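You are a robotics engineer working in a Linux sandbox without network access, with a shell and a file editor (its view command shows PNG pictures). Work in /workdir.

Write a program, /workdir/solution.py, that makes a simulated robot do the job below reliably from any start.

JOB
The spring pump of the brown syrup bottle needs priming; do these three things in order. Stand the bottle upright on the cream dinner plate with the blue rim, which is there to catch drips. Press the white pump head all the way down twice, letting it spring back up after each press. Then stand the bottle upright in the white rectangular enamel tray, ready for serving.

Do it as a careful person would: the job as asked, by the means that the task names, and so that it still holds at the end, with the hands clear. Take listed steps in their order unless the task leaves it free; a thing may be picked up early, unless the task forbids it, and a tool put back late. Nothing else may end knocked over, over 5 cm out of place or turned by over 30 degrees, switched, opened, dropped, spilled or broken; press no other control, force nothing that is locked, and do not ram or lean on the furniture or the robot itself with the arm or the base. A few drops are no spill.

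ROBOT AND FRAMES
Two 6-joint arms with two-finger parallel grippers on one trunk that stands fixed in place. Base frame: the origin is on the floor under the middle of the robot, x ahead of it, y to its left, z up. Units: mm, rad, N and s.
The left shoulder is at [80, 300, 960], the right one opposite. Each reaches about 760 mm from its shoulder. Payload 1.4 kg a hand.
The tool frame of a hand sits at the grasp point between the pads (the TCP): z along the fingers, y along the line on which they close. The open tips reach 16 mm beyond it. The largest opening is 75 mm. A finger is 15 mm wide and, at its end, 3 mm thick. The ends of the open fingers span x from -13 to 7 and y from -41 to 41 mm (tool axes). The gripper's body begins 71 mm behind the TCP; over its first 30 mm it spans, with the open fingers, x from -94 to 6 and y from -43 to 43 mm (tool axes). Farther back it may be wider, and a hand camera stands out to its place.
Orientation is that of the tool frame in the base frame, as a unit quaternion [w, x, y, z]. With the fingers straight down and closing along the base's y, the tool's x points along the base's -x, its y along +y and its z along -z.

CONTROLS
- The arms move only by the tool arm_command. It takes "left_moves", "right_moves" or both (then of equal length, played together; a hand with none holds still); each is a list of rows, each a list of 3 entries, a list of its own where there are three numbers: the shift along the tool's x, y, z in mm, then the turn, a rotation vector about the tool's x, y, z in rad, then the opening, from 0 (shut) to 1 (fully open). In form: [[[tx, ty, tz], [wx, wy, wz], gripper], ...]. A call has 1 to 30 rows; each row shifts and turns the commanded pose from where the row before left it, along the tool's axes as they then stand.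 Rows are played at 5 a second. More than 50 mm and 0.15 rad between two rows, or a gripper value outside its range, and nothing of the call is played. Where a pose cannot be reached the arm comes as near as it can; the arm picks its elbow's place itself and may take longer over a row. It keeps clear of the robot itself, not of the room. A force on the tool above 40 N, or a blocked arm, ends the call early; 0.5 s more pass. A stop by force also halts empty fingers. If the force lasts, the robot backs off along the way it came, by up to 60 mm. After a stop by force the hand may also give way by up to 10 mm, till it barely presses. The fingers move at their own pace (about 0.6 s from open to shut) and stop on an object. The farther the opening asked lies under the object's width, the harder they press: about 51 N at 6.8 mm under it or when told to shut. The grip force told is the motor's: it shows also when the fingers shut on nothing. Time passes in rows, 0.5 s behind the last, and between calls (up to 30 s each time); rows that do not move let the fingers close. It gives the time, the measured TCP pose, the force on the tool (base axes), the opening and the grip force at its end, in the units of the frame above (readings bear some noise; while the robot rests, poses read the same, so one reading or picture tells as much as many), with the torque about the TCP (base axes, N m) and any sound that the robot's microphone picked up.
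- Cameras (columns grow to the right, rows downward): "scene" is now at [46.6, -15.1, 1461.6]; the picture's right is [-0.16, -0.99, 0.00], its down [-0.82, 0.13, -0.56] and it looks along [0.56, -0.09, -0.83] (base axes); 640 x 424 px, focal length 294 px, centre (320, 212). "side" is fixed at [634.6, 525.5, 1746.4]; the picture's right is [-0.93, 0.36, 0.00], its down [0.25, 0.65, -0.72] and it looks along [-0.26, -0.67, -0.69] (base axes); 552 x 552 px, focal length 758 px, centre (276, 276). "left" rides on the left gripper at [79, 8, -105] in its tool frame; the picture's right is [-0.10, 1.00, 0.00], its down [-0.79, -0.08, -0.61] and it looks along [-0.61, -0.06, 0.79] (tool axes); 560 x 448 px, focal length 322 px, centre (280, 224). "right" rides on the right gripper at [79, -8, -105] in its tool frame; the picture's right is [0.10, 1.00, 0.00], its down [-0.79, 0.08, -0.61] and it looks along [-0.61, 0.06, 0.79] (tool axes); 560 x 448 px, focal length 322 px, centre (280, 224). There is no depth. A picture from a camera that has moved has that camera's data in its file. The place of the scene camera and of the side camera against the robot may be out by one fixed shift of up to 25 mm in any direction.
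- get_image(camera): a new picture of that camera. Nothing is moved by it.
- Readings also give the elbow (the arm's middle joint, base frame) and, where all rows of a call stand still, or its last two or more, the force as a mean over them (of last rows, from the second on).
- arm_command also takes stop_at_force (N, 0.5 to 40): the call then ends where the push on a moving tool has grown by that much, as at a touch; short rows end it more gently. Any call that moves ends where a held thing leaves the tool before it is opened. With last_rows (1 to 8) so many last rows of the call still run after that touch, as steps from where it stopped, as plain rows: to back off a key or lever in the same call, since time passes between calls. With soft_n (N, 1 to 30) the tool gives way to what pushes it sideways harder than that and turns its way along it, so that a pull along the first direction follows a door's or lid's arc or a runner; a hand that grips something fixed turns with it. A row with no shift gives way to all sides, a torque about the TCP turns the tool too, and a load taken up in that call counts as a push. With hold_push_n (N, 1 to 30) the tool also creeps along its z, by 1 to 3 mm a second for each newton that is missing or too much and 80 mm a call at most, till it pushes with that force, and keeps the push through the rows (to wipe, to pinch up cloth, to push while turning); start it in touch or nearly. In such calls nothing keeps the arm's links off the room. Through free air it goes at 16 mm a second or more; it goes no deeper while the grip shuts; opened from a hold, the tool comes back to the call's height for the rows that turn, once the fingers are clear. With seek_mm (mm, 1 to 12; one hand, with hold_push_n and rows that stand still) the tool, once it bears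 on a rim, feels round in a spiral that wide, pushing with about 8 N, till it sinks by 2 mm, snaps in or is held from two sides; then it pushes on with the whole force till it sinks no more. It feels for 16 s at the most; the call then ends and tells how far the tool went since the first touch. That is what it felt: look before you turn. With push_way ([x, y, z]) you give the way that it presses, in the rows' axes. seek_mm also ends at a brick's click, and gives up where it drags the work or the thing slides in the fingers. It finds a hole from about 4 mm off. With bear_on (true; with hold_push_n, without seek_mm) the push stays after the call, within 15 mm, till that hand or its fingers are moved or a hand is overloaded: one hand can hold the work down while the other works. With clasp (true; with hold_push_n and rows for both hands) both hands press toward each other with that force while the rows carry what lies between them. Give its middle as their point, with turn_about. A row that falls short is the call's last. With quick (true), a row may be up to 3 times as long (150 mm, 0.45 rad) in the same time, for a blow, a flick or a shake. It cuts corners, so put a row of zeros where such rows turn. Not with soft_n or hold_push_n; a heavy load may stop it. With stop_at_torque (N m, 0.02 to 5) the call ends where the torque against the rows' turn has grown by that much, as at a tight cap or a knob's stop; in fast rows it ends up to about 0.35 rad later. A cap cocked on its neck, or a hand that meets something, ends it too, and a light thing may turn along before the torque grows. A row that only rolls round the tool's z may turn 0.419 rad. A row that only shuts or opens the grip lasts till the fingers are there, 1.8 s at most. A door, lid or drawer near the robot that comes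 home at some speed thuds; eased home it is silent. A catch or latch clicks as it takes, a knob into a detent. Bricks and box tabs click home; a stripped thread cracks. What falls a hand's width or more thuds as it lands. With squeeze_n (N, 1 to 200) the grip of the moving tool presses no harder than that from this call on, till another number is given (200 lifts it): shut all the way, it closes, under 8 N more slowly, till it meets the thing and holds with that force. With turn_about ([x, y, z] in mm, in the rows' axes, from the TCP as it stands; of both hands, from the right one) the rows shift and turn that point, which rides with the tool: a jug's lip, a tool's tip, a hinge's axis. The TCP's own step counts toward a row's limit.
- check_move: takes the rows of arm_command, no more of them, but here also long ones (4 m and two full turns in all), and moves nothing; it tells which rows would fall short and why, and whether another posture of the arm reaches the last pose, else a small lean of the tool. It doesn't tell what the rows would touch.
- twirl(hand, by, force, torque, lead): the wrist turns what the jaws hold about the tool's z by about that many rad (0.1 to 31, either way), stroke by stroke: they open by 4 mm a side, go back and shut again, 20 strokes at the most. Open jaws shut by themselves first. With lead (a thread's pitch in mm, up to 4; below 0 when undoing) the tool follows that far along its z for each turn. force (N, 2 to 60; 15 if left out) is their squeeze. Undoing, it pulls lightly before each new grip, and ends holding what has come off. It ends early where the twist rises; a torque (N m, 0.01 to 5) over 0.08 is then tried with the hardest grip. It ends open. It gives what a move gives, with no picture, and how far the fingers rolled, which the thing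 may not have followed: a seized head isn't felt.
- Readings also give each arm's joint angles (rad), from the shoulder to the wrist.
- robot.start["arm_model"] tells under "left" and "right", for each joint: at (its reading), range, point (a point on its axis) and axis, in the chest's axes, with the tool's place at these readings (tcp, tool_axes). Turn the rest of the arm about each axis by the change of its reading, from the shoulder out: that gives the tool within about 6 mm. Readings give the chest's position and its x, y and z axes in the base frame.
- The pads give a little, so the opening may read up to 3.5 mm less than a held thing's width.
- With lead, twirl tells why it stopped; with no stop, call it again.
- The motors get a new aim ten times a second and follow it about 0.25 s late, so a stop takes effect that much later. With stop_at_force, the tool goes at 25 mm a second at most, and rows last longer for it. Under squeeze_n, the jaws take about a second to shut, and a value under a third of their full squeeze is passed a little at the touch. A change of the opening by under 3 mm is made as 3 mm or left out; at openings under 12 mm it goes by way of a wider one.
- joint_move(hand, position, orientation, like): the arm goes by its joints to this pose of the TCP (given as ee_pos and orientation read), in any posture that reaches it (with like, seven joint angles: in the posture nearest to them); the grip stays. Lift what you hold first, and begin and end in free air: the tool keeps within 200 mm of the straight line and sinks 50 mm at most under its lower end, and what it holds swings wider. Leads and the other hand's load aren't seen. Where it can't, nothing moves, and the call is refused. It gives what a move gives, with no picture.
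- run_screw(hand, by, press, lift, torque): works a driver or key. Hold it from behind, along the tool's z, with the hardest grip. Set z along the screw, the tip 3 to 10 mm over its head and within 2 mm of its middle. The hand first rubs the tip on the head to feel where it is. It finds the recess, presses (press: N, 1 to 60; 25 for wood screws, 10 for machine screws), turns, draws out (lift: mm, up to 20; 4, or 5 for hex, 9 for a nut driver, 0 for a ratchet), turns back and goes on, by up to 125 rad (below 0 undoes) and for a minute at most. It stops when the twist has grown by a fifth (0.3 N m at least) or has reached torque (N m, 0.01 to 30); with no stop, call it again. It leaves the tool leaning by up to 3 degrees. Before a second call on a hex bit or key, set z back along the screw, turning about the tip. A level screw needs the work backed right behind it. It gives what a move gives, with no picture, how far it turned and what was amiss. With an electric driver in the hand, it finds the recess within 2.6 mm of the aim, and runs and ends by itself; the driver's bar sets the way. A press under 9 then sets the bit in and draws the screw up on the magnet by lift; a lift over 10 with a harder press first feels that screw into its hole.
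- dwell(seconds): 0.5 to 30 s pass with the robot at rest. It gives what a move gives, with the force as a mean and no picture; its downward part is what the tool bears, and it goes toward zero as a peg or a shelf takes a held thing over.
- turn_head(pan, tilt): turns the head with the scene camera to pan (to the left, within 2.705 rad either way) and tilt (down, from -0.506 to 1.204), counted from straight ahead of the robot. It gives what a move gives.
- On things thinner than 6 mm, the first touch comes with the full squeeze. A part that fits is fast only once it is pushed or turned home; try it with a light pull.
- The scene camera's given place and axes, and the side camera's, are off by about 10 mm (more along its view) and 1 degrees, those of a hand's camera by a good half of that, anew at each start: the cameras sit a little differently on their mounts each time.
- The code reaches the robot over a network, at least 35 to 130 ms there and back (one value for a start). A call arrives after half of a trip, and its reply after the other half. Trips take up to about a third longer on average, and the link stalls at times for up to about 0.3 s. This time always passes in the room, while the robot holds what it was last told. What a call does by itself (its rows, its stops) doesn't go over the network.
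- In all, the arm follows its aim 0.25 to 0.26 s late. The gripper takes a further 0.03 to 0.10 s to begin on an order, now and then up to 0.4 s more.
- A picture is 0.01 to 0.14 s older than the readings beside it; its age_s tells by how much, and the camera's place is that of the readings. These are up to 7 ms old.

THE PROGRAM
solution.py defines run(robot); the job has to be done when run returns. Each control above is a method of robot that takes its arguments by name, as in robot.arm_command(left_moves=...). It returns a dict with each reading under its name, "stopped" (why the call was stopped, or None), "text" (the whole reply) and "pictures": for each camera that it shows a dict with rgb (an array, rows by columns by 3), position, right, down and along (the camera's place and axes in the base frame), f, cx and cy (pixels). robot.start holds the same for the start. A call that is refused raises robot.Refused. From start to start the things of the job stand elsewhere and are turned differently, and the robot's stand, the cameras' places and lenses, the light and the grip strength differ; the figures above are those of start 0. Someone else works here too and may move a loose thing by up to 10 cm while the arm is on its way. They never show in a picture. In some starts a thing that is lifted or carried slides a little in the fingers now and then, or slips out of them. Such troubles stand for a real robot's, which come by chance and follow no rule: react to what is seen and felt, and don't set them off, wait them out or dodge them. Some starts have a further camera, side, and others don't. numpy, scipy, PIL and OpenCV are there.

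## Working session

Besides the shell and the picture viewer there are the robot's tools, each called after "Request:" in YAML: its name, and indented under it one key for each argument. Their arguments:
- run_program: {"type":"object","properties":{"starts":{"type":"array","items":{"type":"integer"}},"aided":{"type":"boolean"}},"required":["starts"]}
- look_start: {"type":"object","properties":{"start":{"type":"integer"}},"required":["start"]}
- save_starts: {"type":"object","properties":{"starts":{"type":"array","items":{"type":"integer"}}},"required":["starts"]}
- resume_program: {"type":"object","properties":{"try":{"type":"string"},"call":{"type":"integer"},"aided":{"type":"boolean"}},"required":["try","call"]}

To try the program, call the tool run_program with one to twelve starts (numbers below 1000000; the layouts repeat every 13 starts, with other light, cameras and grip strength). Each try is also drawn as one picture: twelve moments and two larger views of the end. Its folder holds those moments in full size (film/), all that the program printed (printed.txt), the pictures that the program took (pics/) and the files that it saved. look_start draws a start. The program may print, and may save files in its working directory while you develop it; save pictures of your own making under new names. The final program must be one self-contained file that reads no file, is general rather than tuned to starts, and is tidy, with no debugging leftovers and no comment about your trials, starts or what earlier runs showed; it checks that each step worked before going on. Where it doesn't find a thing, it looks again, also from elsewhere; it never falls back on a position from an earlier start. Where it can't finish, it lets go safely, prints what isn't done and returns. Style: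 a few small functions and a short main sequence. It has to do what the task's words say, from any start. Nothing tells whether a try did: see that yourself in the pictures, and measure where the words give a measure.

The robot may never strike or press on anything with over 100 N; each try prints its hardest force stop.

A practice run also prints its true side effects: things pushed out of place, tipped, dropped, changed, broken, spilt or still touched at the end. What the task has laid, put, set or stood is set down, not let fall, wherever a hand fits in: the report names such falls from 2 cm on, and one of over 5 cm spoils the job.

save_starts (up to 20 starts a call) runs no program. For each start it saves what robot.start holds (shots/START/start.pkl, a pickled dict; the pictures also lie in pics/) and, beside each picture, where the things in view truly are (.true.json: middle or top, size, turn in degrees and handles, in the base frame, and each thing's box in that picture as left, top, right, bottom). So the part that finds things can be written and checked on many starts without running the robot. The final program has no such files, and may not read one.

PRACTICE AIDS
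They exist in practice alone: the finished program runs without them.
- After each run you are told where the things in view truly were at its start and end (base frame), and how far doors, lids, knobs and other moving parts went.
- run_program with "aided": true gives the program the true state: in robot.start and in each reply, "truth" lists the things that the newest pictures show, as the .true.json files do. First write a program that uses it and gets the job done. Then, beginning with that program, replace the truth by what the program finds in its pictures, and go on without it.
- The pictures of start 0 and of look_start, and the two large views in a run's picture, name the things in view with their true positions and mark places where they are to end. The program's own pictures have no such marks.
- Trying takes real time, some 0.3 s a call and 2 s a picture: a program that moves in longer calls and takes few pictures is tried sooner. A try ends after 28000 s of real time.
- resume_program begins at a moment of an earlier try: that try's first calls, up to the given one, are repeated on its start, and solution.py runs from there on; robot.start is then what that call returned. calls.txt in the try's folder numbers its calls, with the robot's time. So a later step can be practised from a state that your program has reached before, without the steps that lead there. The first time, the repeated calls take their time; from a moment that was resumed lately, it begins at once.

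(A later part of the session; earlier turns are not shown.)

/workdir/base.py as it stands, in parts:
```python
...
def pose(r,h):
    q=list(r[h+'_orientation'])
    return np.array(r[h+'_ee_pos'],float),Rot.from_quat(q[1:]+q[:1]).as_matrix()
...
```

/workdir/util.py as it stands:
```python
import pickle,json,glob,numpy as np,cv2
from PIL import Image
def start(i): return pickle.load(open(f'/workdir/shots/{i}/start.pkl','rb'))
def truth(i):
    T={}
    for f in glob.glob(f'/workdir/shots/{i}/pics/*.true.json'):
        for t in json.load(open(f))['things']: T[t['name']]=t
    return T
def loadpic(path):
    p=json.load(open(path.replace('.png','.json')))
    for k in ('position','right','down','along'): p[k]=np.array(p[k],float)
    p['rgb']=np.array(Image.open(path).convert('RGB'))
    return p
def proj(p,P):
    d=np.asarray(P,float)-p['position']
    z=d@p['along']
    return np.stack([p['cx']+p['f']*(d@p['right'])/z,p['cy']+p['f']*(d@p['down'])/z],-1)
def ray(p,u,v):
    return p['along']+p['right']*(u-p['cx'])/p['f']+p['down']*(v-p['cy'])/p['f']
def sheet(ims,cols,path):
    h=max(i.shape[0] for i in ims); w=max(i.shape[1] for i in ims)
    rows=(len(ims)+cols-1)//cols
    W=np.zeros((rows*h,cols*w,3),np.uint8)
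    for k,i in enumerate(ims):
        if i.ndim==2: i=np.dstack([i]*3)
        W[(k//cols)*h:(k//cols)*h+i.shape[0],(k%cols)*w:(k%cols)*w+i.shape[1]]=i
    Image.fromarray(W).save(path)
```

View /workdir/pics/a.png

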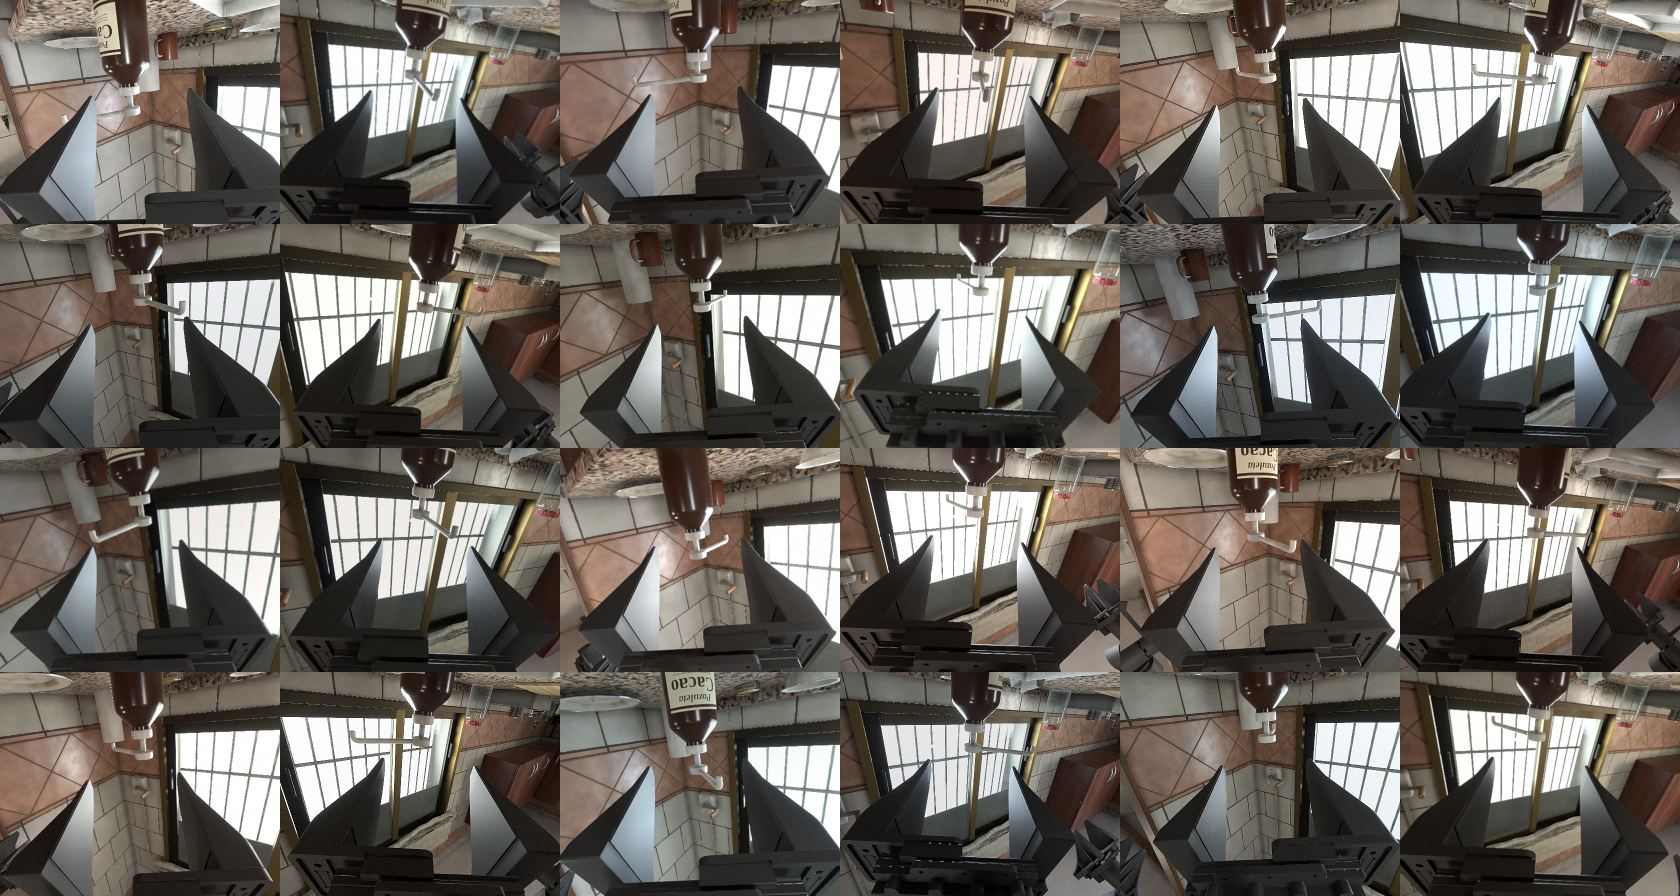

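View /workdir/pics/b.png

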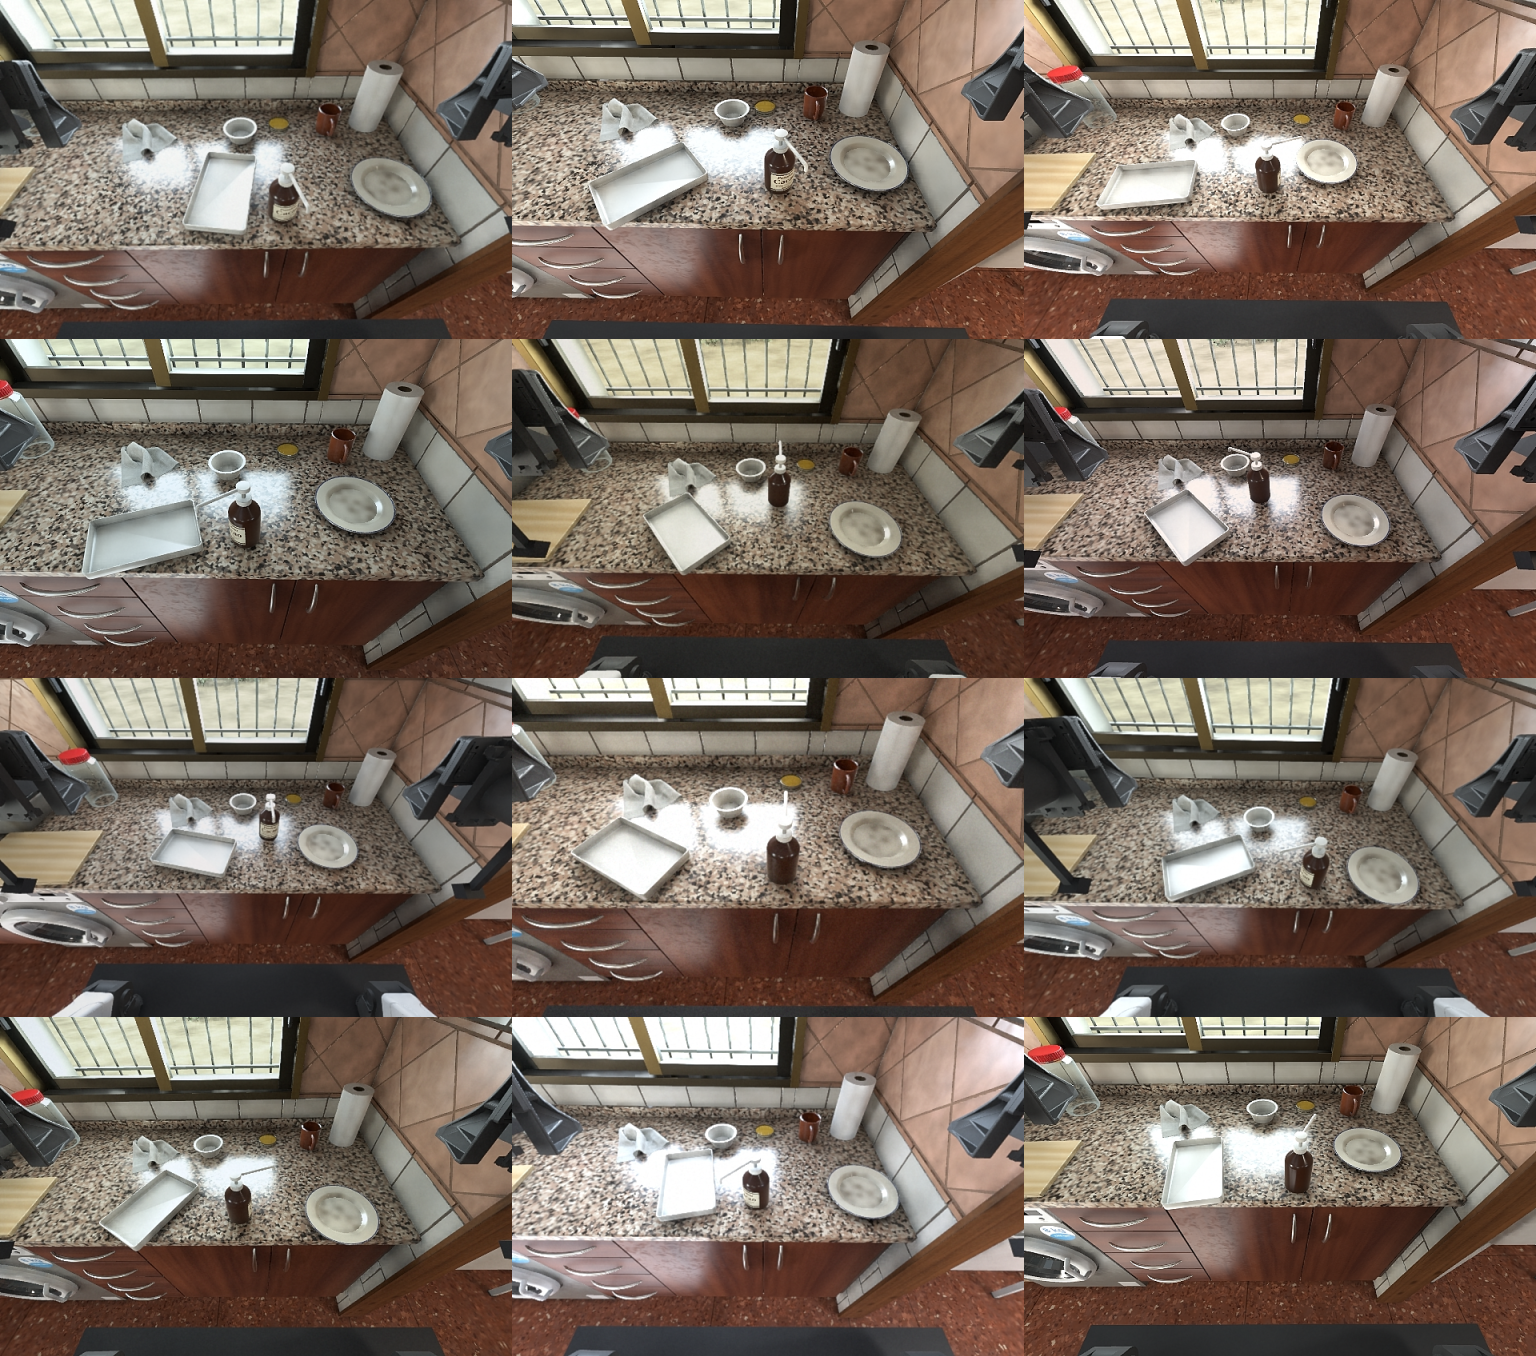

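View /workdir/pics/c.png

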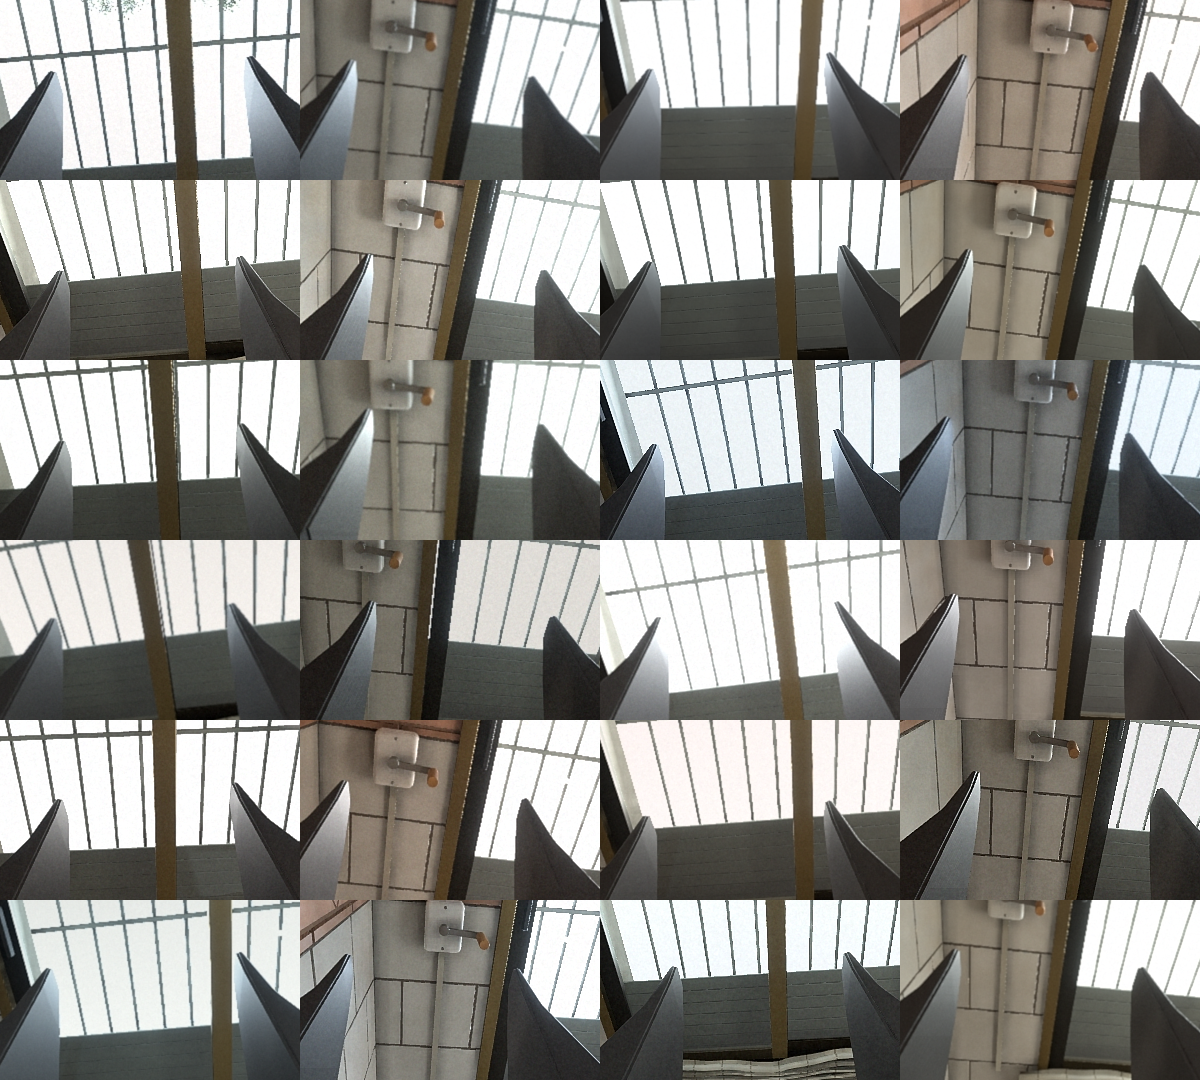

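```bash
cd /workdir
python3 - <<'E'
from util import *
L={i:pickle.load(open(f'runs/004_start{i}/log.pkl','rb')) for i in range(12)}
ims=[]
for i,h in ((0,'left'),(10,'right')):
    ps=[e['pic']['rgb'] for e in L[i] if e['cam']==h]+[start(i)['pictures'][h]['rgb']]
    m=np.mean(ps,0).astype(np.uint8)
    im=cv2.resize(m[160:330,90:490],None,fx=4,fy=4,interpolation=cv2.INTER_CUBIC)
    ims.append(im)
sheet(ims,1,'pics/a.png')
E
```

```text
(no output)
```

View /workdir/pics/a.png

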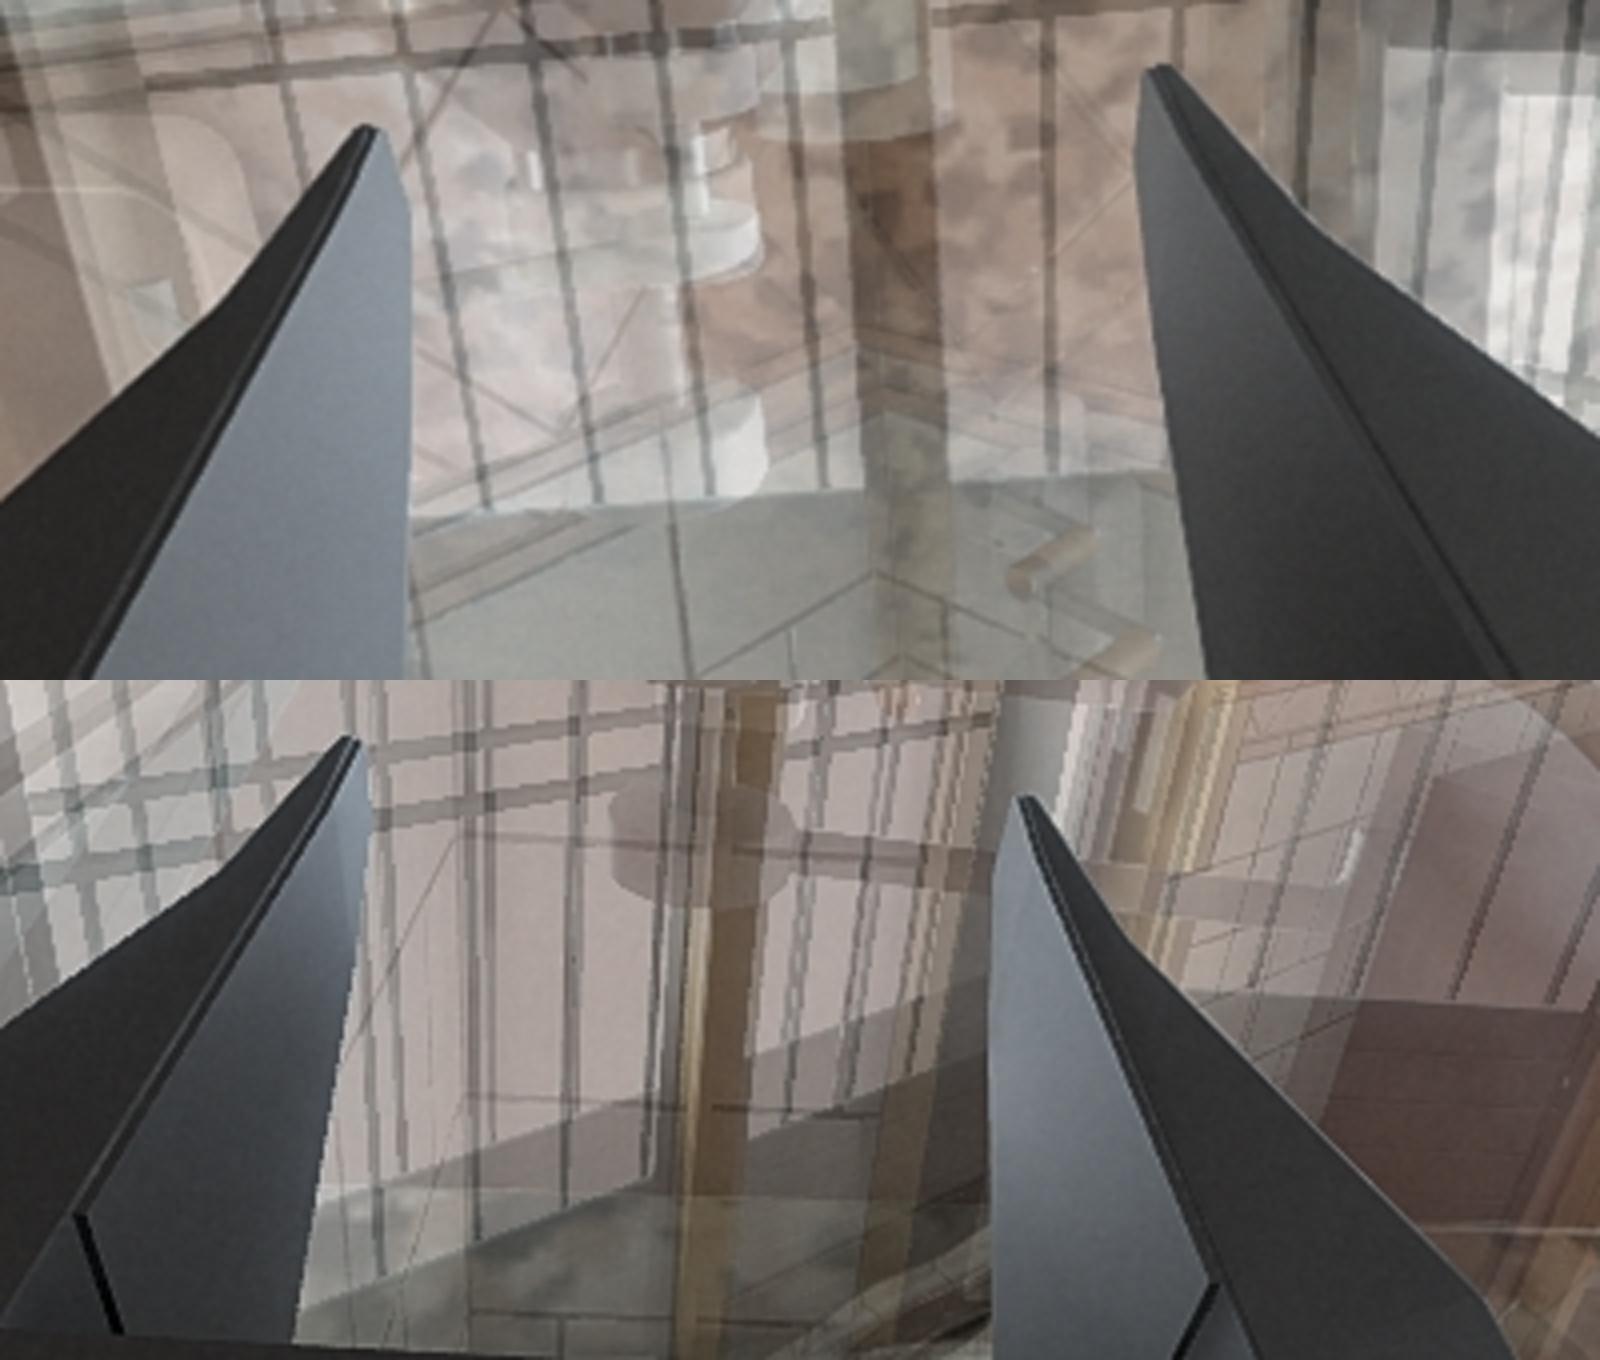

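```bash
cd /workdir; cat > fitfing.py <<'E'
from util import *
from base import pose
from scipy.spatial.transform import Rotation as Rot
from scipy.optimize import least_squares
np.set_printoptions(precision=2,suppress=True,linewidth=200)
def tool_cam(s,h):
    p,R=pose(s,h);c=dict(s['pictures'][h]);c['position']=R.T@(c['position']-p)
    for k in('right','down','along'):c[k]=R.T@c[k]
    return c
for i in (0,3,10):
  for h in('left','right'):
    c=tool_cam(start(i),h);print(c['position'],c['right'],c['along'],c['f'])
obs={(0,'left'):{-1:[(380,130),(412,208),(406,670),(97,675),(363,124),(218,312),(0,500)],1:[(1146,70),(1135,165),(1208,670),(1490,670),(1166,63),(1310,222),(1598,440)]},
(10,'right'):{-1:[(361,60),(371,140),(294,655),(85,530),(346,55),(222,192),(0,350)],1:[(1015,118),(992,205),(994,670),(1212,600),(1032,115),(1130,262),(1480,618)]}}
for (i,h),o in obs.items():
    c=tool_cam(start(i),h)
    def back(x,s,k,y=37.5):
        u,v=np.array(o[s][k])/4+[90,160]
        r=Rot.from_rotvec(x[3:]).apply(ray(c,u,v));C=c['position']+x[:3]
        return C+r*(s*y-C[1])/r[1]
    def res(x):
        return np.r_[(back(x,1,0)-back(x,-1,0))[[0,2]],(back(x,1,1)-back(x,-1,1))[[0,2]]*.3,back(x,1,0)[2]-16,x[:3]/20,x[3:]/.04]
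    x=least_squares(res,np.zeros(6)).x
    print(h,x[:3],np.degrees(x[3:]))
    for k in range(4): print('ABCD'[k],back(x,1,k),back(x,-1,k))
    for k in range(4,7):
        for s in (1,-1):
            u,v=np.array(o[s][k])/4+[90,160]
            r=Rot.from_rotvec(x[3:]).apply(ray(c,u,v));C=c['position']+x[:3]
            A=back(x,s,0)
            print('ABCDEFG'[k],C+r*(A[0]-C[0])/r[0],end=' ')
        print()
E
python3 fitfing.py
```

```text
[  79.91    8.04 -105.02] [-0.1  1.  -0. ] [-0.61 -0.06  0.79] 322.3
[  78.54   -7.82 -104.57] [0.09 1.   0.  ] [-0.61  0.06  0.79] 322.3
[  79.87    7.09 -105.48] [-0.1  1.   0. ] [-0.61 -0.06  0.79] 322.3
[  78.83   -6.34 -104.52] [0.1 1.  0. ] [-0.61  0.06  0.79] 322.3
[  80.33    7.4  -105.63] [-0.1  1.   0. ] [-0.61 -0.06  0.79] 322.3
[  78.19   -7.02 -104.42] [0.1 1.  0. ] [-0.61  0.06  0.79] 322.3
left [ 0.   -0.67 12.03] [ 0.45  0.18 -0.27]
A [15.81 37.5  15.97] [ 15.86 -37.5   15.92]
B [ 4.51 37.5  16.57] [  5.07 -37.5   17.68]
C [-23.71  37.5  -23.22] [-23.97 -37.5  -18.71]
D [ 22.27  37.5  -54.95] [ 18.95 -37.5  -48.66]
E [15.81 39.63 16.99] E [ 15.86 -39.6   17.35] 
F [15.81 44.56 -9.63] F [ 15.86 -44.46 -11.46] 
G [ 15.81  54.48 -34.5 ] G [ 15.86 -53.47 -31.28] 
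right [ 0.    6.83 -7.85] [-0.08 -0.14 -0.22]
A [ 2.38 37.5  16.02] [  2.3  -37.5   15.97]
B [-10.15  37.5   16.06] [ -9.   -37.5   16.87]
C [-39.54  37.5  -29.53] [-44.43 -37.5  -29.65]
D [ 10.12  37.5  -57.87] [  7.73 -37.5  -56.36]
E [ 2.38 39.69 17.05] E [  2.3  -39.36  16.77] 
F [  2.38  45.13 -10.12] F [  2.3  -44.16 -10.91] 
G [  2.38  62.75 -51.69] G [  2.3  -54.08 -34.62] 
```

```bash
cd /workdir
cat > vis.py <<'E'
import cv2
import numpy as np
from scipy.optimize import least_squares
from scipy.spatial.transform import Rotation as Rot

UP = np.array([0.0, 0.0, 1.0])
COUNTER = 900.0


def unit(v):
    return v / np.linalg.norm(v, axis=-1, keepdims=True)


def heading(az):
    return np.stack([np.cos(az), np.sin(az), 0 * az], -1)


def grid(*ranges):
    return np.stack(np.meshgrid(*ranges, indexing="ij"), -1).reshape(-1, len(ranges))


def ramp(v, lo, hi):
    return np.clip((v - lo) / (hi - lo), 0, 1).astype(np.float32)


def blur(img, sigma):
    return cv2.GaussianBlur(img.astype(np.float32), (0, 0), sigma)


class View:
    """A picture with the place of its camera."""

    def __init__(self, pic):
        self.rgb = np.asarray(pic["rgb"], np.float32)
        self.place = np.array(pic["position"], float)
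        self.axes = np.array([pic["right"], pic["down"], pic["along"]], float).T
        self.f, self.centre = pic["f"], np.array([pic["cx"] - 0.5, pic["cy"] - 0.5])

    def pixels(self, points):
        d = (points - self.place) @ self.axes
        return self.centre + self.f * d[..., :2] / np.maximum(d[..., 2:], 1.0)


def sample(img, px):
    """Values of img at the pixels px; NaN outside of the picture."""
    flat = px.reshape(-1, 2).astype(np.float32)
    padded = np.resize(flat, (len(flat) // 1024 + 1, 1024, 2))
    out = cv2.remap(img, padded, None, cv2.INTER_LINEAR, borderValue=(np.nan,) * 4)
    return out.reshape(-1, *img.shape[2:])[:len(flat)].reshape(*px.shape[:-1], *img.shape[2:])


def edge_profiles(tone, strokes, reach):
    """Edge strength at each whole-pixel offset across short strokes (strokes x points x 2)."""
    along = unit(np.gradient(strokes, axis=1) + 1e-9)
    across = along[..., ::-1] * [1, -1]
    offsets = np.arange(-reach - 1, reach + 2)
    values = sample(tone, strokes[:, :, None] + across[:, :, None] * offsets[:, None])
    step = values[:, :, 2:] - values[:, :, :-2]
    strength = np.linalg.norm(step.mean(1), axis=-1) - 0.5 * np.linalg.norm(step.std(1), axis=-1)
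    return np.maximum(strength, 0), across


def fit_outline(tone, outline, x, spread, prior=None, reaches=(8, 4)):
    """Shift the parameters x until the strokes of outline(x) lie on edges; also gives the share that does."""
    rng = np.random.default_rng(0)
    x, spread = np.array(x, float), np.array(spread, float)
    prior = prior or (lambda xs: 0)
    cov = np.diag(spread ** 2)
    for reach in reaches:
        strokes = outline(x)
        strength, across = edge_profiles(tone, strokes, reach)
        seen = np.isfinite(strength).any(1)
        gain = np.nan_to_num(strength / (strength + 0.12))
        gain -= np.where(np.isfinite(strength), 0, -gain.mean(1, keepdims=True))
        slope = np.array([((outline(x + d) - strokes) * across).sum(-1).mean(1) * 100
                          for d in np.diag(spread / 100)]) / spread[:, None]
        mean, rows = np.zeros(len(x)), np.arange(len(strokes))
        for _ in range(9):
            tries = rng.multivariate_normal(mean, cov, 2500)
            at = np.clip(tries @ slope + reach, 0, 2 * reach - 1e-6)
            low = at.astype(int)
            fits = gain[rows, low] * (low + 1 - at) + gain[rows, low + 1] * (at - low)
            best = np.argsort(fits.sum(1) - prior(x + tries))[-60:]
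            mean, cov = tries[best].mean(0), 1.5 * np.cov(tries[best].T)
        x, cov = x + mean, np.diag((spread / 4) ** 2)
    return x, fits[best[-1]][seen].mean() if seen.any() else 0.0


def tone_of(rgb):
    return blur(np.log(rgb + 25), 0.6)


def polyline(corners, pieces, points=7):
    """Strokes along straight lines between corners, pieces[i] of them on line i."""
    corners = np.asarray(corners, float)
    return np.concatenate([a + (b - a) * ((np.arange(n)[:, None] + np.linspace(0.08, 0.92, points)) / n)[..., None]
                           for a, b, n in zip(corners, corners[1:], pieces)])


FINGER_OUTLINE = [(-38, 37.5, -29.6), (-5.7, 37.5, 16.6), (6, 37.5, 16), (6, 39.6, 17), (6, 44.5, -10.5), (6, 54, -34)]


def find_mount(pictures, place, axes):
    """The hand camera's place in the tool frame, from the open fingers, which all its pictures share."""
    view = View(pictures[0])
    view.place, view.axes = place, axes
    tone = np.mean([tone_of(View(p).rgb) for p in pictures], 0)
    half = polyline(FINGER_OUTLINE, (4, 1, 0, 3, 2))
    fingers = np.concatenate([half, half * [1, -1, 1]])

    def outline(x):
        return view.pixels((fingers - place - x[:3]) @ Rot.from_rotvec(x[3:]).as_matrix() + place)

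    shifts = grid(*[np.arange(-18, 18.1, 1.2)] * 3)
    strokes = outline(np.zeros(6))
    across = unit(np.gradient(strokes, axis=1))[:, ::3, ::-1] * [1, -1] * np.repeat([1, -1], len(half))[:, None, None]
    px = view.pixels(fingers[:, ::3] - shifts[:, None, None])
    grey = blur(tone.mean(2), 1.0)
    rise = np.nan_to_num(sample(grey, px - 2 * across) - sample(grey, px + 2 * across)).mean(2)
    best = shifts[np.clip(rise, -0.1, 0.3).sum(1).argmax()]
    x, support = fit_outline(tone, outline, [*best, 0, 0, 0], [1, 1, 1, 0.006, 0.006, 0.006],
                             lambda xs: 0.1 * ((xs[:, 3:] / 0.01) ** 2).sum(1), (5, 3))
    return place + x[:3], Rot.from_rotvec(x[3:]).as_matrix() @ axes, support
E
cat > t_mount.py <<'E'
from util import *
from base import pose
import vis,time
from vis import *
np.set_printoptions(precision=1,suppress=True,linewidth=200)
L={i:pickle.load(open(f'runs/004_start{i}/log.pkl','rb')) for i in range(12)}
ims=[];M={};D=[]
for i in L:
  for h in('left','right'):
    s=start(i);p,R=pose(s,h);v=View(s['pictures'][h])
    pl,ax=R.T@(v.place-p),R.T@v.axes
    out=[]
    for n in (2,3):
        pics=([s['pictures'][h]]+[e['pic'] for e in L[i] if e['cam']==h])[:n]
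        t=time.time();pl2,ax2,sup=find_mount(pics,pl,ax)
        out.append(f'{pl2-pl} {np.degrees(Rot.from_matrix(ax2@ax.T).as_rotvec())} {sup:.2f}')
    print(i,h[0],*out,round(time.time()-t,1));M[i,h]=pl2,ax2;D.append(pl2-pl)
    v.place,v.axes=pl2,ax2
    im=np.mean([q['rgb'] for q in pics],0).astype(np.uint8)
    for sg in(1,-1): cv2.polylines(im,[np.int32(v.pixels(np.array(FINGER_OUTLINE)*[1,sg,1])*16)],False,(0,255,0),1,cv2.LINE_AA,4)
    ims.append(im[130:330,110:460])
print(np.mean(D,0),np.std(D,0))
pickle.dump(M,open('mounts.pkl','wb'));sheet(ims,4,'pics/a.png')
E
python3 t_mount.py
```

```text
0 l [-4.6 19.1 -6.1] [ 1.  -0.3 -0.8] 0.32 [-4.3  1.9  4.7] [ 0.4 -0.4 -0.4] 0.41 0.2
0 r [ 14.6   8.  -11.9] [ 0.2 -0.1 -0.3] 0.29 [ 3.4  1.3 -4.7] [ 0.  -0.  -0.2] 0.55 0.2
1 l [ 0.3  5.6 -6.2] [ 0.  -0.1 -0.1] 0.42 [-2.2  4.5 -3.5] [-0.1 -0.1  0.3] 0.55 0.2
1 r [10.9  1.7 -5.5] [ 0.5 -0.  -0.4] 0.29 [ 9.7  1.4 -2.8] [-0.   0.2 -0.3] 0.28 0.2
2 l [-12.5  15.6 -14.2] [ 0.8 -0.2 -0.6] 0.21 [ 17.4   8.5 -19.7] [-0.3 -0.   0.3] 0.43 0.2
2 r [-12.2 -14.4  15.8] [ 0.  -0.1  0.1] 0.32 [ -9.  -15.1 -11.6] [ 0.4  0.2 -0.3] 0.29 0.1
3 l [-17.9  19.9  -9.4] [ 0.8 -0.1 -0.7] 0.19 [ 14.1  12.2 -10.5] [ 0.2 -0.1 -0.2] 0.35 0.2
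3 r [20.5 -0.9 -8. ] [ 0.7  0.1 -0.6] 0.29 [23.4  0.5 -9.7] [-0.1  0.2  0.2] 0.31 0.1
4 l [-16.9  -6.2 -18.3] [-0.1  0.1  0. ] 0.33 [-16.4  -3.3  -7.5] [-0.3  0.   0.5] 0.33 0.2
4 r [ 11.5   1.  -22.8] [ 0.5  0.1 -0.4] 0.29 [ -0.4  -5.3 -13. ] [ 0.2 -0.  -0.3] 0.50 0.2
5 l [  8.5   2.7 -11.1] [ 0.3 -0.1 -0.3] 0.24 [ 19.   10.4 -17.6] [-0.2 -0.1 -0.2] 0.45 0.2
5 r [10.2  7.4 -3.3] [ 0.5  0.2 -0.6] 0.31 [  6.    4.8 -18.6] [-0.1  0.3  0.1] 0.31 0.2
6 l [-18.2  14.4 -20.8] [ 0.   0.1 -0.1] 0.16 [11.7  7.4 -7.7] [ 0.4 -0.2 -0.4] 0.36 0.1
6 r [14.5 -1.5 -6.9] [ 0.3  0.  -0.4] 0.29 [ 3.3 -2.5 -2.4] [ 0.4 -0.5 -0.1] 0.49 0.2
7 l [-19.4  17.6 -21.5] [-0.  -0.1 -0.1] 0.34 [ 8.8  1.9 -4.7] [-0.4  0.1 -0.1] 0.28 0.2
7 r [ 11.2   7.  -11.6] [ 0.1  0.1 -0.3] 0.27 [1.  4.2 2.8] [ 0.3  0.5 -0.1] 0.39 0.2
8 l [ -1.2 -18.8 -20.6] [-0.2  0.1  0.2] 0.28 [-7.2 -7.9  8.8] [ 0.4 -0.1 -0.1] 0.20 0.2
8 r [ 15.6  11.2 -17.9] [-0.4 -0.2  0.1] 0.26 [ 12.8  11.2 -11.4] [ 0.2  0.  -0.2] 0.31 0.2
9 l [8.6 9.  0.2] [-0.4 -0.4  0.3] 0.40 [10.5  6.6  9.1] [ 0.3 -0.2 -0.5] 0.40 0.2
9 r [ 16.4  -3.9 -17.3] [ 0.1 -0.1 -0.3] 0.34 [  6.8 -14.8 -10.8] [ 0.1 -0.  -0.1] 0.34 0.2
10 l [-6.8  1.8  7.7] [-0.2  0.3  0.2] 0.45 [-3.5  2.4  6.4] [-0.1 -0.  -0.2] 0.43 0.2
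10 r [ 7.8  7.6 -6.9] [ 0.5  0.1 -0.4] 0.35 [ 9.   7.6 -4.6] [ 0.1  0.  -0. ] 0.43 0.2
11 l [  5.9  -2.5 -11.3] [-0.3  0.1  0.4] 0.28 [ 4.5 -4.7 -0.8] [ 0.1 -0.  -0.4] 0.40 0.2
11 r [ 6.7  5.4 -7.9] [ 0.5  0.1 -0.4] 0.28 [-17.7 -15.9  -0.1] [0.  0.1 0.1] 0.26 0.2
[ 4.2  0.7 -5.4] [10.3  7.9  8. ]
```

```bash
cd /workdir; sed -i 's/sample(grey, px - 2 \* across) - sample(grey, px + 2 \* across)/sample(grey, px + 2 * across) - sample(grey, px - 2 * across)/' vis.py; python3 t_mount.py
```

```text
0 l [-9.3 -0.8 10.7] [ 0.4 -0.1 -0.2] 0.84 [-9.4 -0.8 10.8] [ 0.3  0.  -0.2] 0.81 0.2
0 r [0.4 3.5 0.8] [ 0.  -0.2 -0.2] 0.70 [-0.7  3.1  2.1] [ 0.   0.1 -0.5] 0.75 0.1
1 l [-3.6  3.9 -0.6] [-0.1  0.2  0.3] 0.64 [-3.7  3.9 -0.8] [-0.1  0.3  0.2] 0.72 0.1
1 r [-5.  -2.4  4.7] [ 0.1  0.2 -0.6] 0.71 [-4.9 -2.1  4.5] [ 0.4  0.2 -0.6] 0.69 0.1
2 l [ 14.9  -3.5 -10.7] [ 0.2 -0.2 -0.3] 0.37 [2.9 1.2 4.7] [0.3 0.2 0.1] 0.74 0.2
2 r [ 5.9 -4.1  1.7] [ 0.3  0.1 -0.5] 0.75 [ 5.7 -4.5  1.9] [ 0.3  0.2 -0.7] 0.69 0.1
3 l [-5.6  3.  10.5] [0.4 0.3 0.1] 0.67 [-5.5  2.9 10.8] [0.3 0.2 0.2] 0.76 0.1
3 r [ 4.2 -4.7 -0.5] [ 0.1  0.1 -0.3] 0.75 [ 3.8 -5.  -0.3] [ 0.2  0.2 -0.5] 0.75 0.2
4 l [0.5 0.2 2.9] [-0.4  0.1  0.6] 0.78 [ 0.7 -0.1  3.7] [-0.5 -0.2  0.4] 0.80 0.1
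4 r [-3.9 -3.1 -7.8] [ 0.2  0.4 -0.2] 0.74 [-4.  -3.1 -6.8] [ 0.2  0.2 -0.2] 0.74 0.2
5 l [-12.9  17.7   6.8] [ 0.2 -0.4  0.1] 0.34 [-0.1  2.4  4.6] [ 0.  -0.   0.2] 0.71 0.1
5 r [-1.   4.8  1.7] [ 0.3  0.  -0.3] 0.71 [0.  4.6 0.2] [ 0.2 -0.3 -0.4] 0.68 0.2
6 l [0.1 3.4 2. ] [ 0.4 -0.1  0. ] 0.58 [-0.3  3.4  1.7] [ 0.3  0.1 -0. ] 0.72 0.1
6 r [-1.9 -5.   2.1] [-0.1  0.2 -0.3] 0.75 [-2.2 -5.   2.4] [-0.1  0.3 -0.3] 0.74 0.2
7 l [-0.6  0.2 -0.1] [-0.   0.5  0.1] 0.60 [0.8 0.5 0.2] [-0.1 -0.2  0.3] 0.69 0.2
7 r [-2.4  3.3 -0.7] [-0.1 -0.2 -0.1] 0.69 [-2.4  3.4 -1.6] [-0.3 -0.   0.1] 0.68 0.2
8 l [ 1.2  2.1 -0.2] [-0.5  0.2  0.5] 0.83 [ 1.2  2.2 -0.2] [-0.5  0.3  0.5] 0.81 0.2
8 r [-1.4  6.8  2.3] [ 0.7  0.  -0.4] 0.77 [-1.3  6.5  2.2] [ 0.7 -0.1 -0.6] 0.79 0.2
9 l [15.3  2.7 -6.5] [ 0.3 -0.3 -0.1] 0.40 [3.  6.8 9.3] [ 0.3 -0.   0.4] 0.73 0.2
9 r [-5.5 -8.7  2.5] [ 0.3 -0.1 -0.6] 0.71 [-4.  -7.8  1.5] [ 0.  -0.6  0.3] 0.62 0.2
10 l [-8.6  2.3  7.3] [ 0.  -0.2  0.1] 0.63 [-8.   1.8  7.1] [ 0.2 -0.4 -0.2] 0.70 0.2
10 r [ 3.6  7.3 -8.7] [-0.  -0.1  0.1] 0.63 [  3.8   6.8 -10. ] [-0.2  0.   0. ] 0.74 0.2
11 l [ 0.7 -4.3 -6.4] [ 0.2 -0.2 -0.3] 0.62 [ 0.3 -3.6 -5.6] [ 0.4 -0.3 -0.1] 0.69 0.2
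11 r [-6.5  1.3  3. ] [ 0.2 -0.4 -0.3] 0.75 [-7.   0.9  3.1] [ 0.1 -0.2 -0.5] 0.72 0.2
[-1.3  0.8  1.9] [3.9 3.9 4.9]
```

View /workdir/pics/a.png

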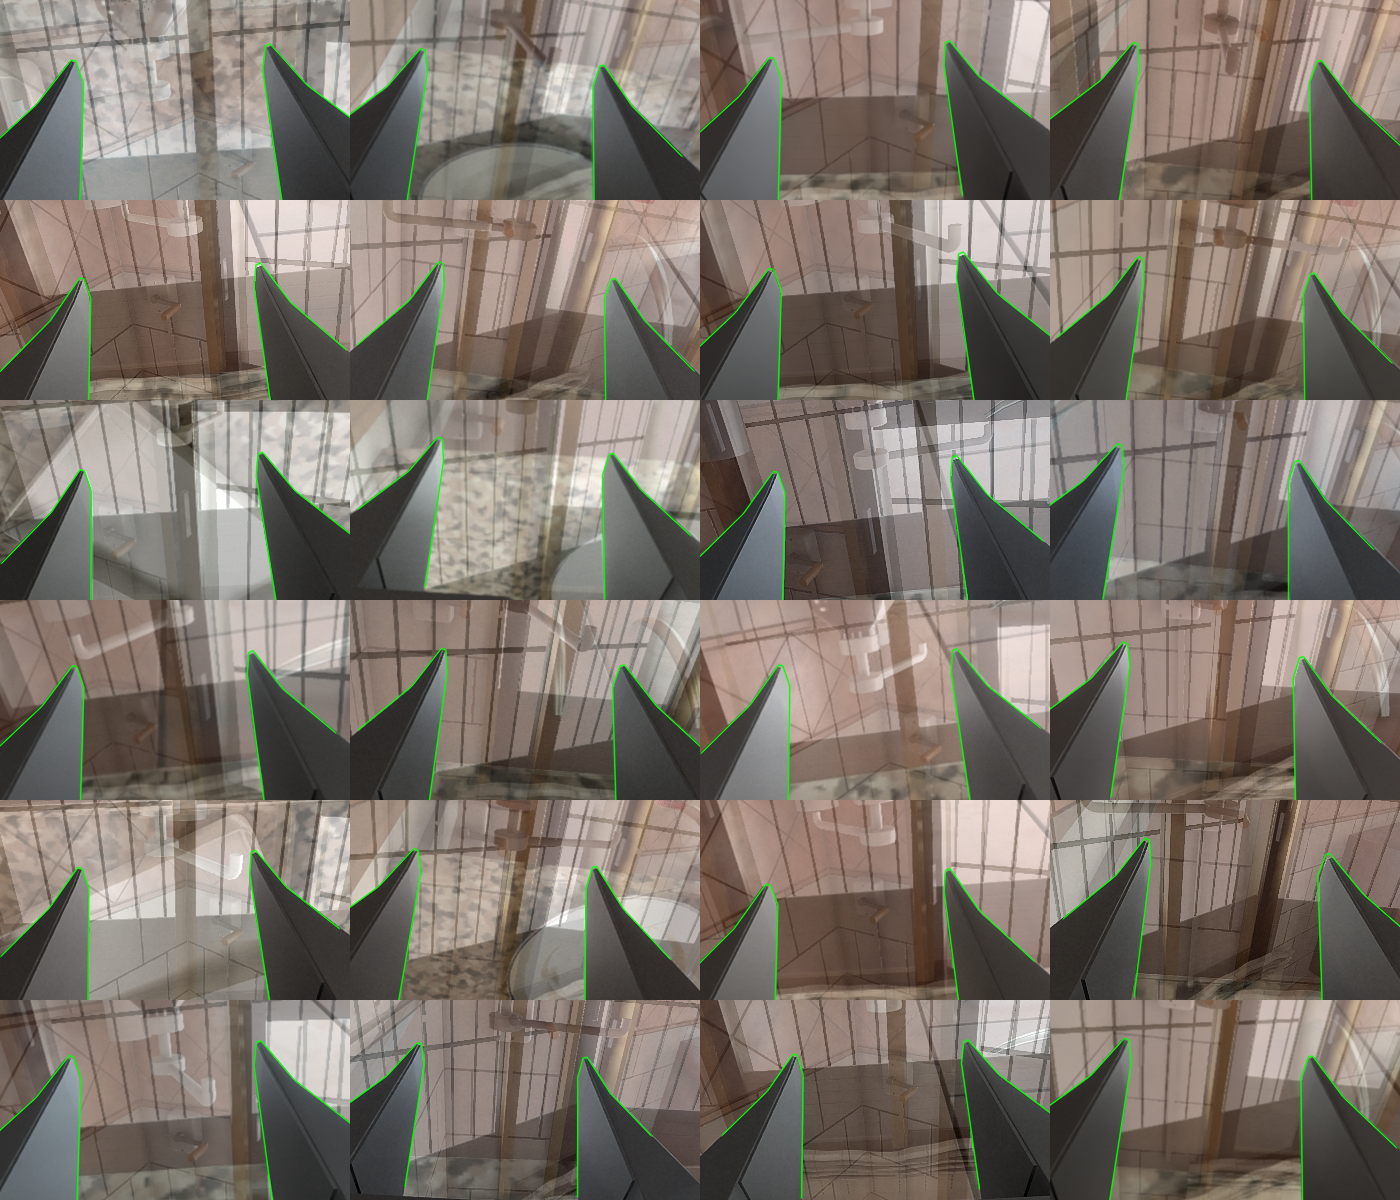

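```bash
cd /workdir; cat >> vis.py <<'E'


BODY, NECK, COLLAR, HEAD, STEM = 40.0, 15.8, 18.0, 15.6, 4.9
SHOULDER, NECK_FOOT, COLLAR_FOOT, COLLAR_TOP, HEAD_FOOT, HEAD_TOP = 111.6, 135.9, 141.0, 154.0, 177.6, 188.7
GRIP = 148.0


def brownness(rgb):
    soft = blur(rgb, 0.8) + 4
    return ramp(np.log(soft[..., 0] / soft[..., 1]), 0.12, 0.34) * ramp(soft.mean(2), 105, 70)


def paleness(rgb):
    soft = blur(rgb, 0.8) + 4
    return ramp(np.log(soft.max(2) / soft.min(2)), 0.3, 0.15) * ramp(soft.mean(2), 45, 90)


def on_bottle(view, feet, marks):
    """Pixels of marks (radius, angle from the side facing the camera, height) on bottles standing at feet."""
    az = np.arctan2(view.place[1] - feet[:, 1], view.place[0] - feet[:, 0])
    return view.pixels(feet[:, None] + marks[:, :1] * heading(az[:, None] + marks[:, 1]) + marks[:, 2:] * UP)


def mean_seen(values, missing):
    """Mean over the last axis, with a neutral value for what is not in view."""
    return np.where(np.isnan(values), missing, values).mean(-1)


def search_bottle(view, feet):
    """Of the given places for the bottle's foot, the one that looks most like it, and how much."""
    brown, pale = brownness(view.rgb), paleness(view.rgb)
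    turns, sides = np.linspace(-1.1, 1.1, 5), np.array([-1.57, 1.57])
    body = grid([BODY], turns, [8, 35, 60, 85])
    shoulder = np.concatenate([grid([r], turns, [z]) for r, z in ((40, 100), (38, 112), (30, 121), (21, 130))])
    around = np.concatenate([grid([r], sides, zs) for r, zs in ((47, [20, 50, 80, 105]), (42, [123]), (30, [136]))])
    cap = np.concatenate([grid([COLLAR], turns[1:4], [144, 151]), grid([HEAD], turns[1:4], [183]), [[STEM, 0, 168]]])

    def score(part):
        def mean(img, marks, missing):
            return mean_seen(sample(img, on_bottle(view, part, marks)), missing)
        return (0.6 * mean(brown, body, 0.5) + mean(brown, shoulder, 0.3) - mean(brown, around, 0.4)
                + 0.8 * mean(pale - brown, cap, 0))

    scores = np.concatenate([score(part) for part in np.array_split(feet, len(feet) // 8000 + 1)])
    return feet[scores.argmax()], scores.max()


def bottle_strokes(eye, sunk):
    """The bottle's edges in its own frame as seen from eye, with the pump head sunk by so much."""
    far, az = np.hypot(eye[0], eye[1]), np.arctan2(eye[1], eye[0])

    def flanks(low, high, pieces):
        r, z = np.moveaxis(polyline([low, high], [pieces]), -1, 0)
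        turn = np.arccos(np.clip((r + (low[0] - high[0]) / (high[1] - low[1]) * (z - eye[2])) / far, -0.9, 0.9))
        return [r[..., None] * heading(az + side * turn) + z[..., None] * UP for side in (-1, 1)]

    def arc(r, z, middle, half, pieces):
        return [r * heading(az + polyline([[middle - half], [middle + half]], [pieces])[..., 0]) + z * UP]

    bottle = (flanks((BODY, 10), (BODY, 106), 5) + flanks((35, 116.6), (17, 134.7), 2)
              + flanks((COLLAR, COLLAR_FOOT), (COLLAR, COLLAR_TOP), 1)
              + arc(COLLAR, COLLAR_FOOT, 0, 1.0, 3) + arc(COLLAR, COLLAR_TOP, 0, 1.3, 4))
    pump = (flanks((HEAD, HEAD_FOOT - sunk), (HEAD, HEAD_TOP - sunk), 1)
            + arc(HEAD, HEAD_TOP - sunk, 0, 1.2, 3) + arc(HEAD, HEAD_FOOT - sunk, np.pi, 1.2, 3))
    return np.concatenate(bottle + pump)


def lean_of(x):
    return Rot.from_rotvec([x[3], x[4], 0]).as_matrix()


def fit_bottle(view, grip, lean=(0, 0), slack=0.07):
    """The middle of the collar and the bottle's lean (x, y, z, about x, about y), and how well they fit."""
    def outline(x):
        turn = lean_of(x)
        foot = x[:3] - GRIP * turn[:, 2]
        return view.pixels(foot + bottle_strokes(turn.T @ (view.place - foot), 0) @ turn.T)

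    return fit_outline(tone_of(view.rgb), outline, [*grip, *lean], [5, 5, 4, 0.04, 0.04],
                       lambda xs: 0.15 * (((xs[:, 3:] - lean) / slack) ** 2).sum(1), (14, 8, 4))
E
cat > t_bottle.py <<'E'
from util import *
from base import pose
import time,sys
from vis import *
np.set_printoptions(precision=1,suppress=True,linewidth=200)
L={i:pickle.load(open(f'runs/004_start{i}/log.pkl','rb')) for i in range(12)}
M=pickle.load(open('mounts.pkl','rb'));ims=[]
for i in L:
  for e in L[i]:
    b=np.array(e['truth']['cocoa syrup bottle']['centre'][:2]+[900.])
    v=View(e['pic']);t=time.time()
    if e['cam']=='scene':
        f,s=search_bottle(v,grid(np.arange(300,850,5.),np.arange(-600,600,5.),[900.]))
        print(i,'scene',f-b,round(s,2),round(time.time()-t,1));continue
    if e['tag']=='park':continue
    h=e['cam'];p,R=pose(e['r'],h);v.place=p+R@M[i,h][0];v.axes=R@M[i,h][1]
    f,s=search_bottle(v,b+grid(np.arange(-100,101,5.),np.arange(-100,101,5.),np.arange(-45,60,4.)))
    x,sup=fit_bottle(v,f+GRIP*UP)
    T=lean_of(x);tcp=b+GRIP*UP-T.T@(x[:3]-p)
    az=np.arctan2(R[1,2],R[0,2]);Z=Rot.from_euler('z',-az)
    print('  ',h[0],e['tag'],'coarse',Z.apply(f+GRIP*UP-x[:3]),round(s,2),'sup',round(sup,2),'roll,pitch',-np.degrees(Z.apply([x[3],x[4],0]))[:2],'tcp true-read',Z.apply(tcp-p),round(time.time()-t,1))
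    im=e['pic']['rgb'].copy();foot=x[:3]-GRIP*T[:,2]
    px=v.pixels(foot+bottle_strokes(T.T@(v.place-foot),0)@T.T)
    cv2.polylines(im,np.int32(px*16),False,(0,255,0),1,cv2.LINE_AA,4)
    u=int(np.clip(v.pixels(x[:3])[0],100,460))
    ims.append(im[0:290,u-100:u+100])
sheet(ims,9,'pics/a.png')
E
python3 t_bottle.py
```

```text
0 scene [ 349. -179.    0.] 1.62 0.2Traceback (most recent call last):
  File "/workdir/t_bottle.py", line 16, in <module>
    h=e['cam'];p,R=pose(e['r'],h);v.place=p+R@M[i,h][0];v.axes=R@M[i,h][1]
                   ~~~~^^^^^^^^^^
  File "/workdir/base.py", line 9, in pose
    q=list(r[h+'_orientation'])
           ~^^^^^^^^^^^^^^^^^^
KeyError: 'left_orientation'
```

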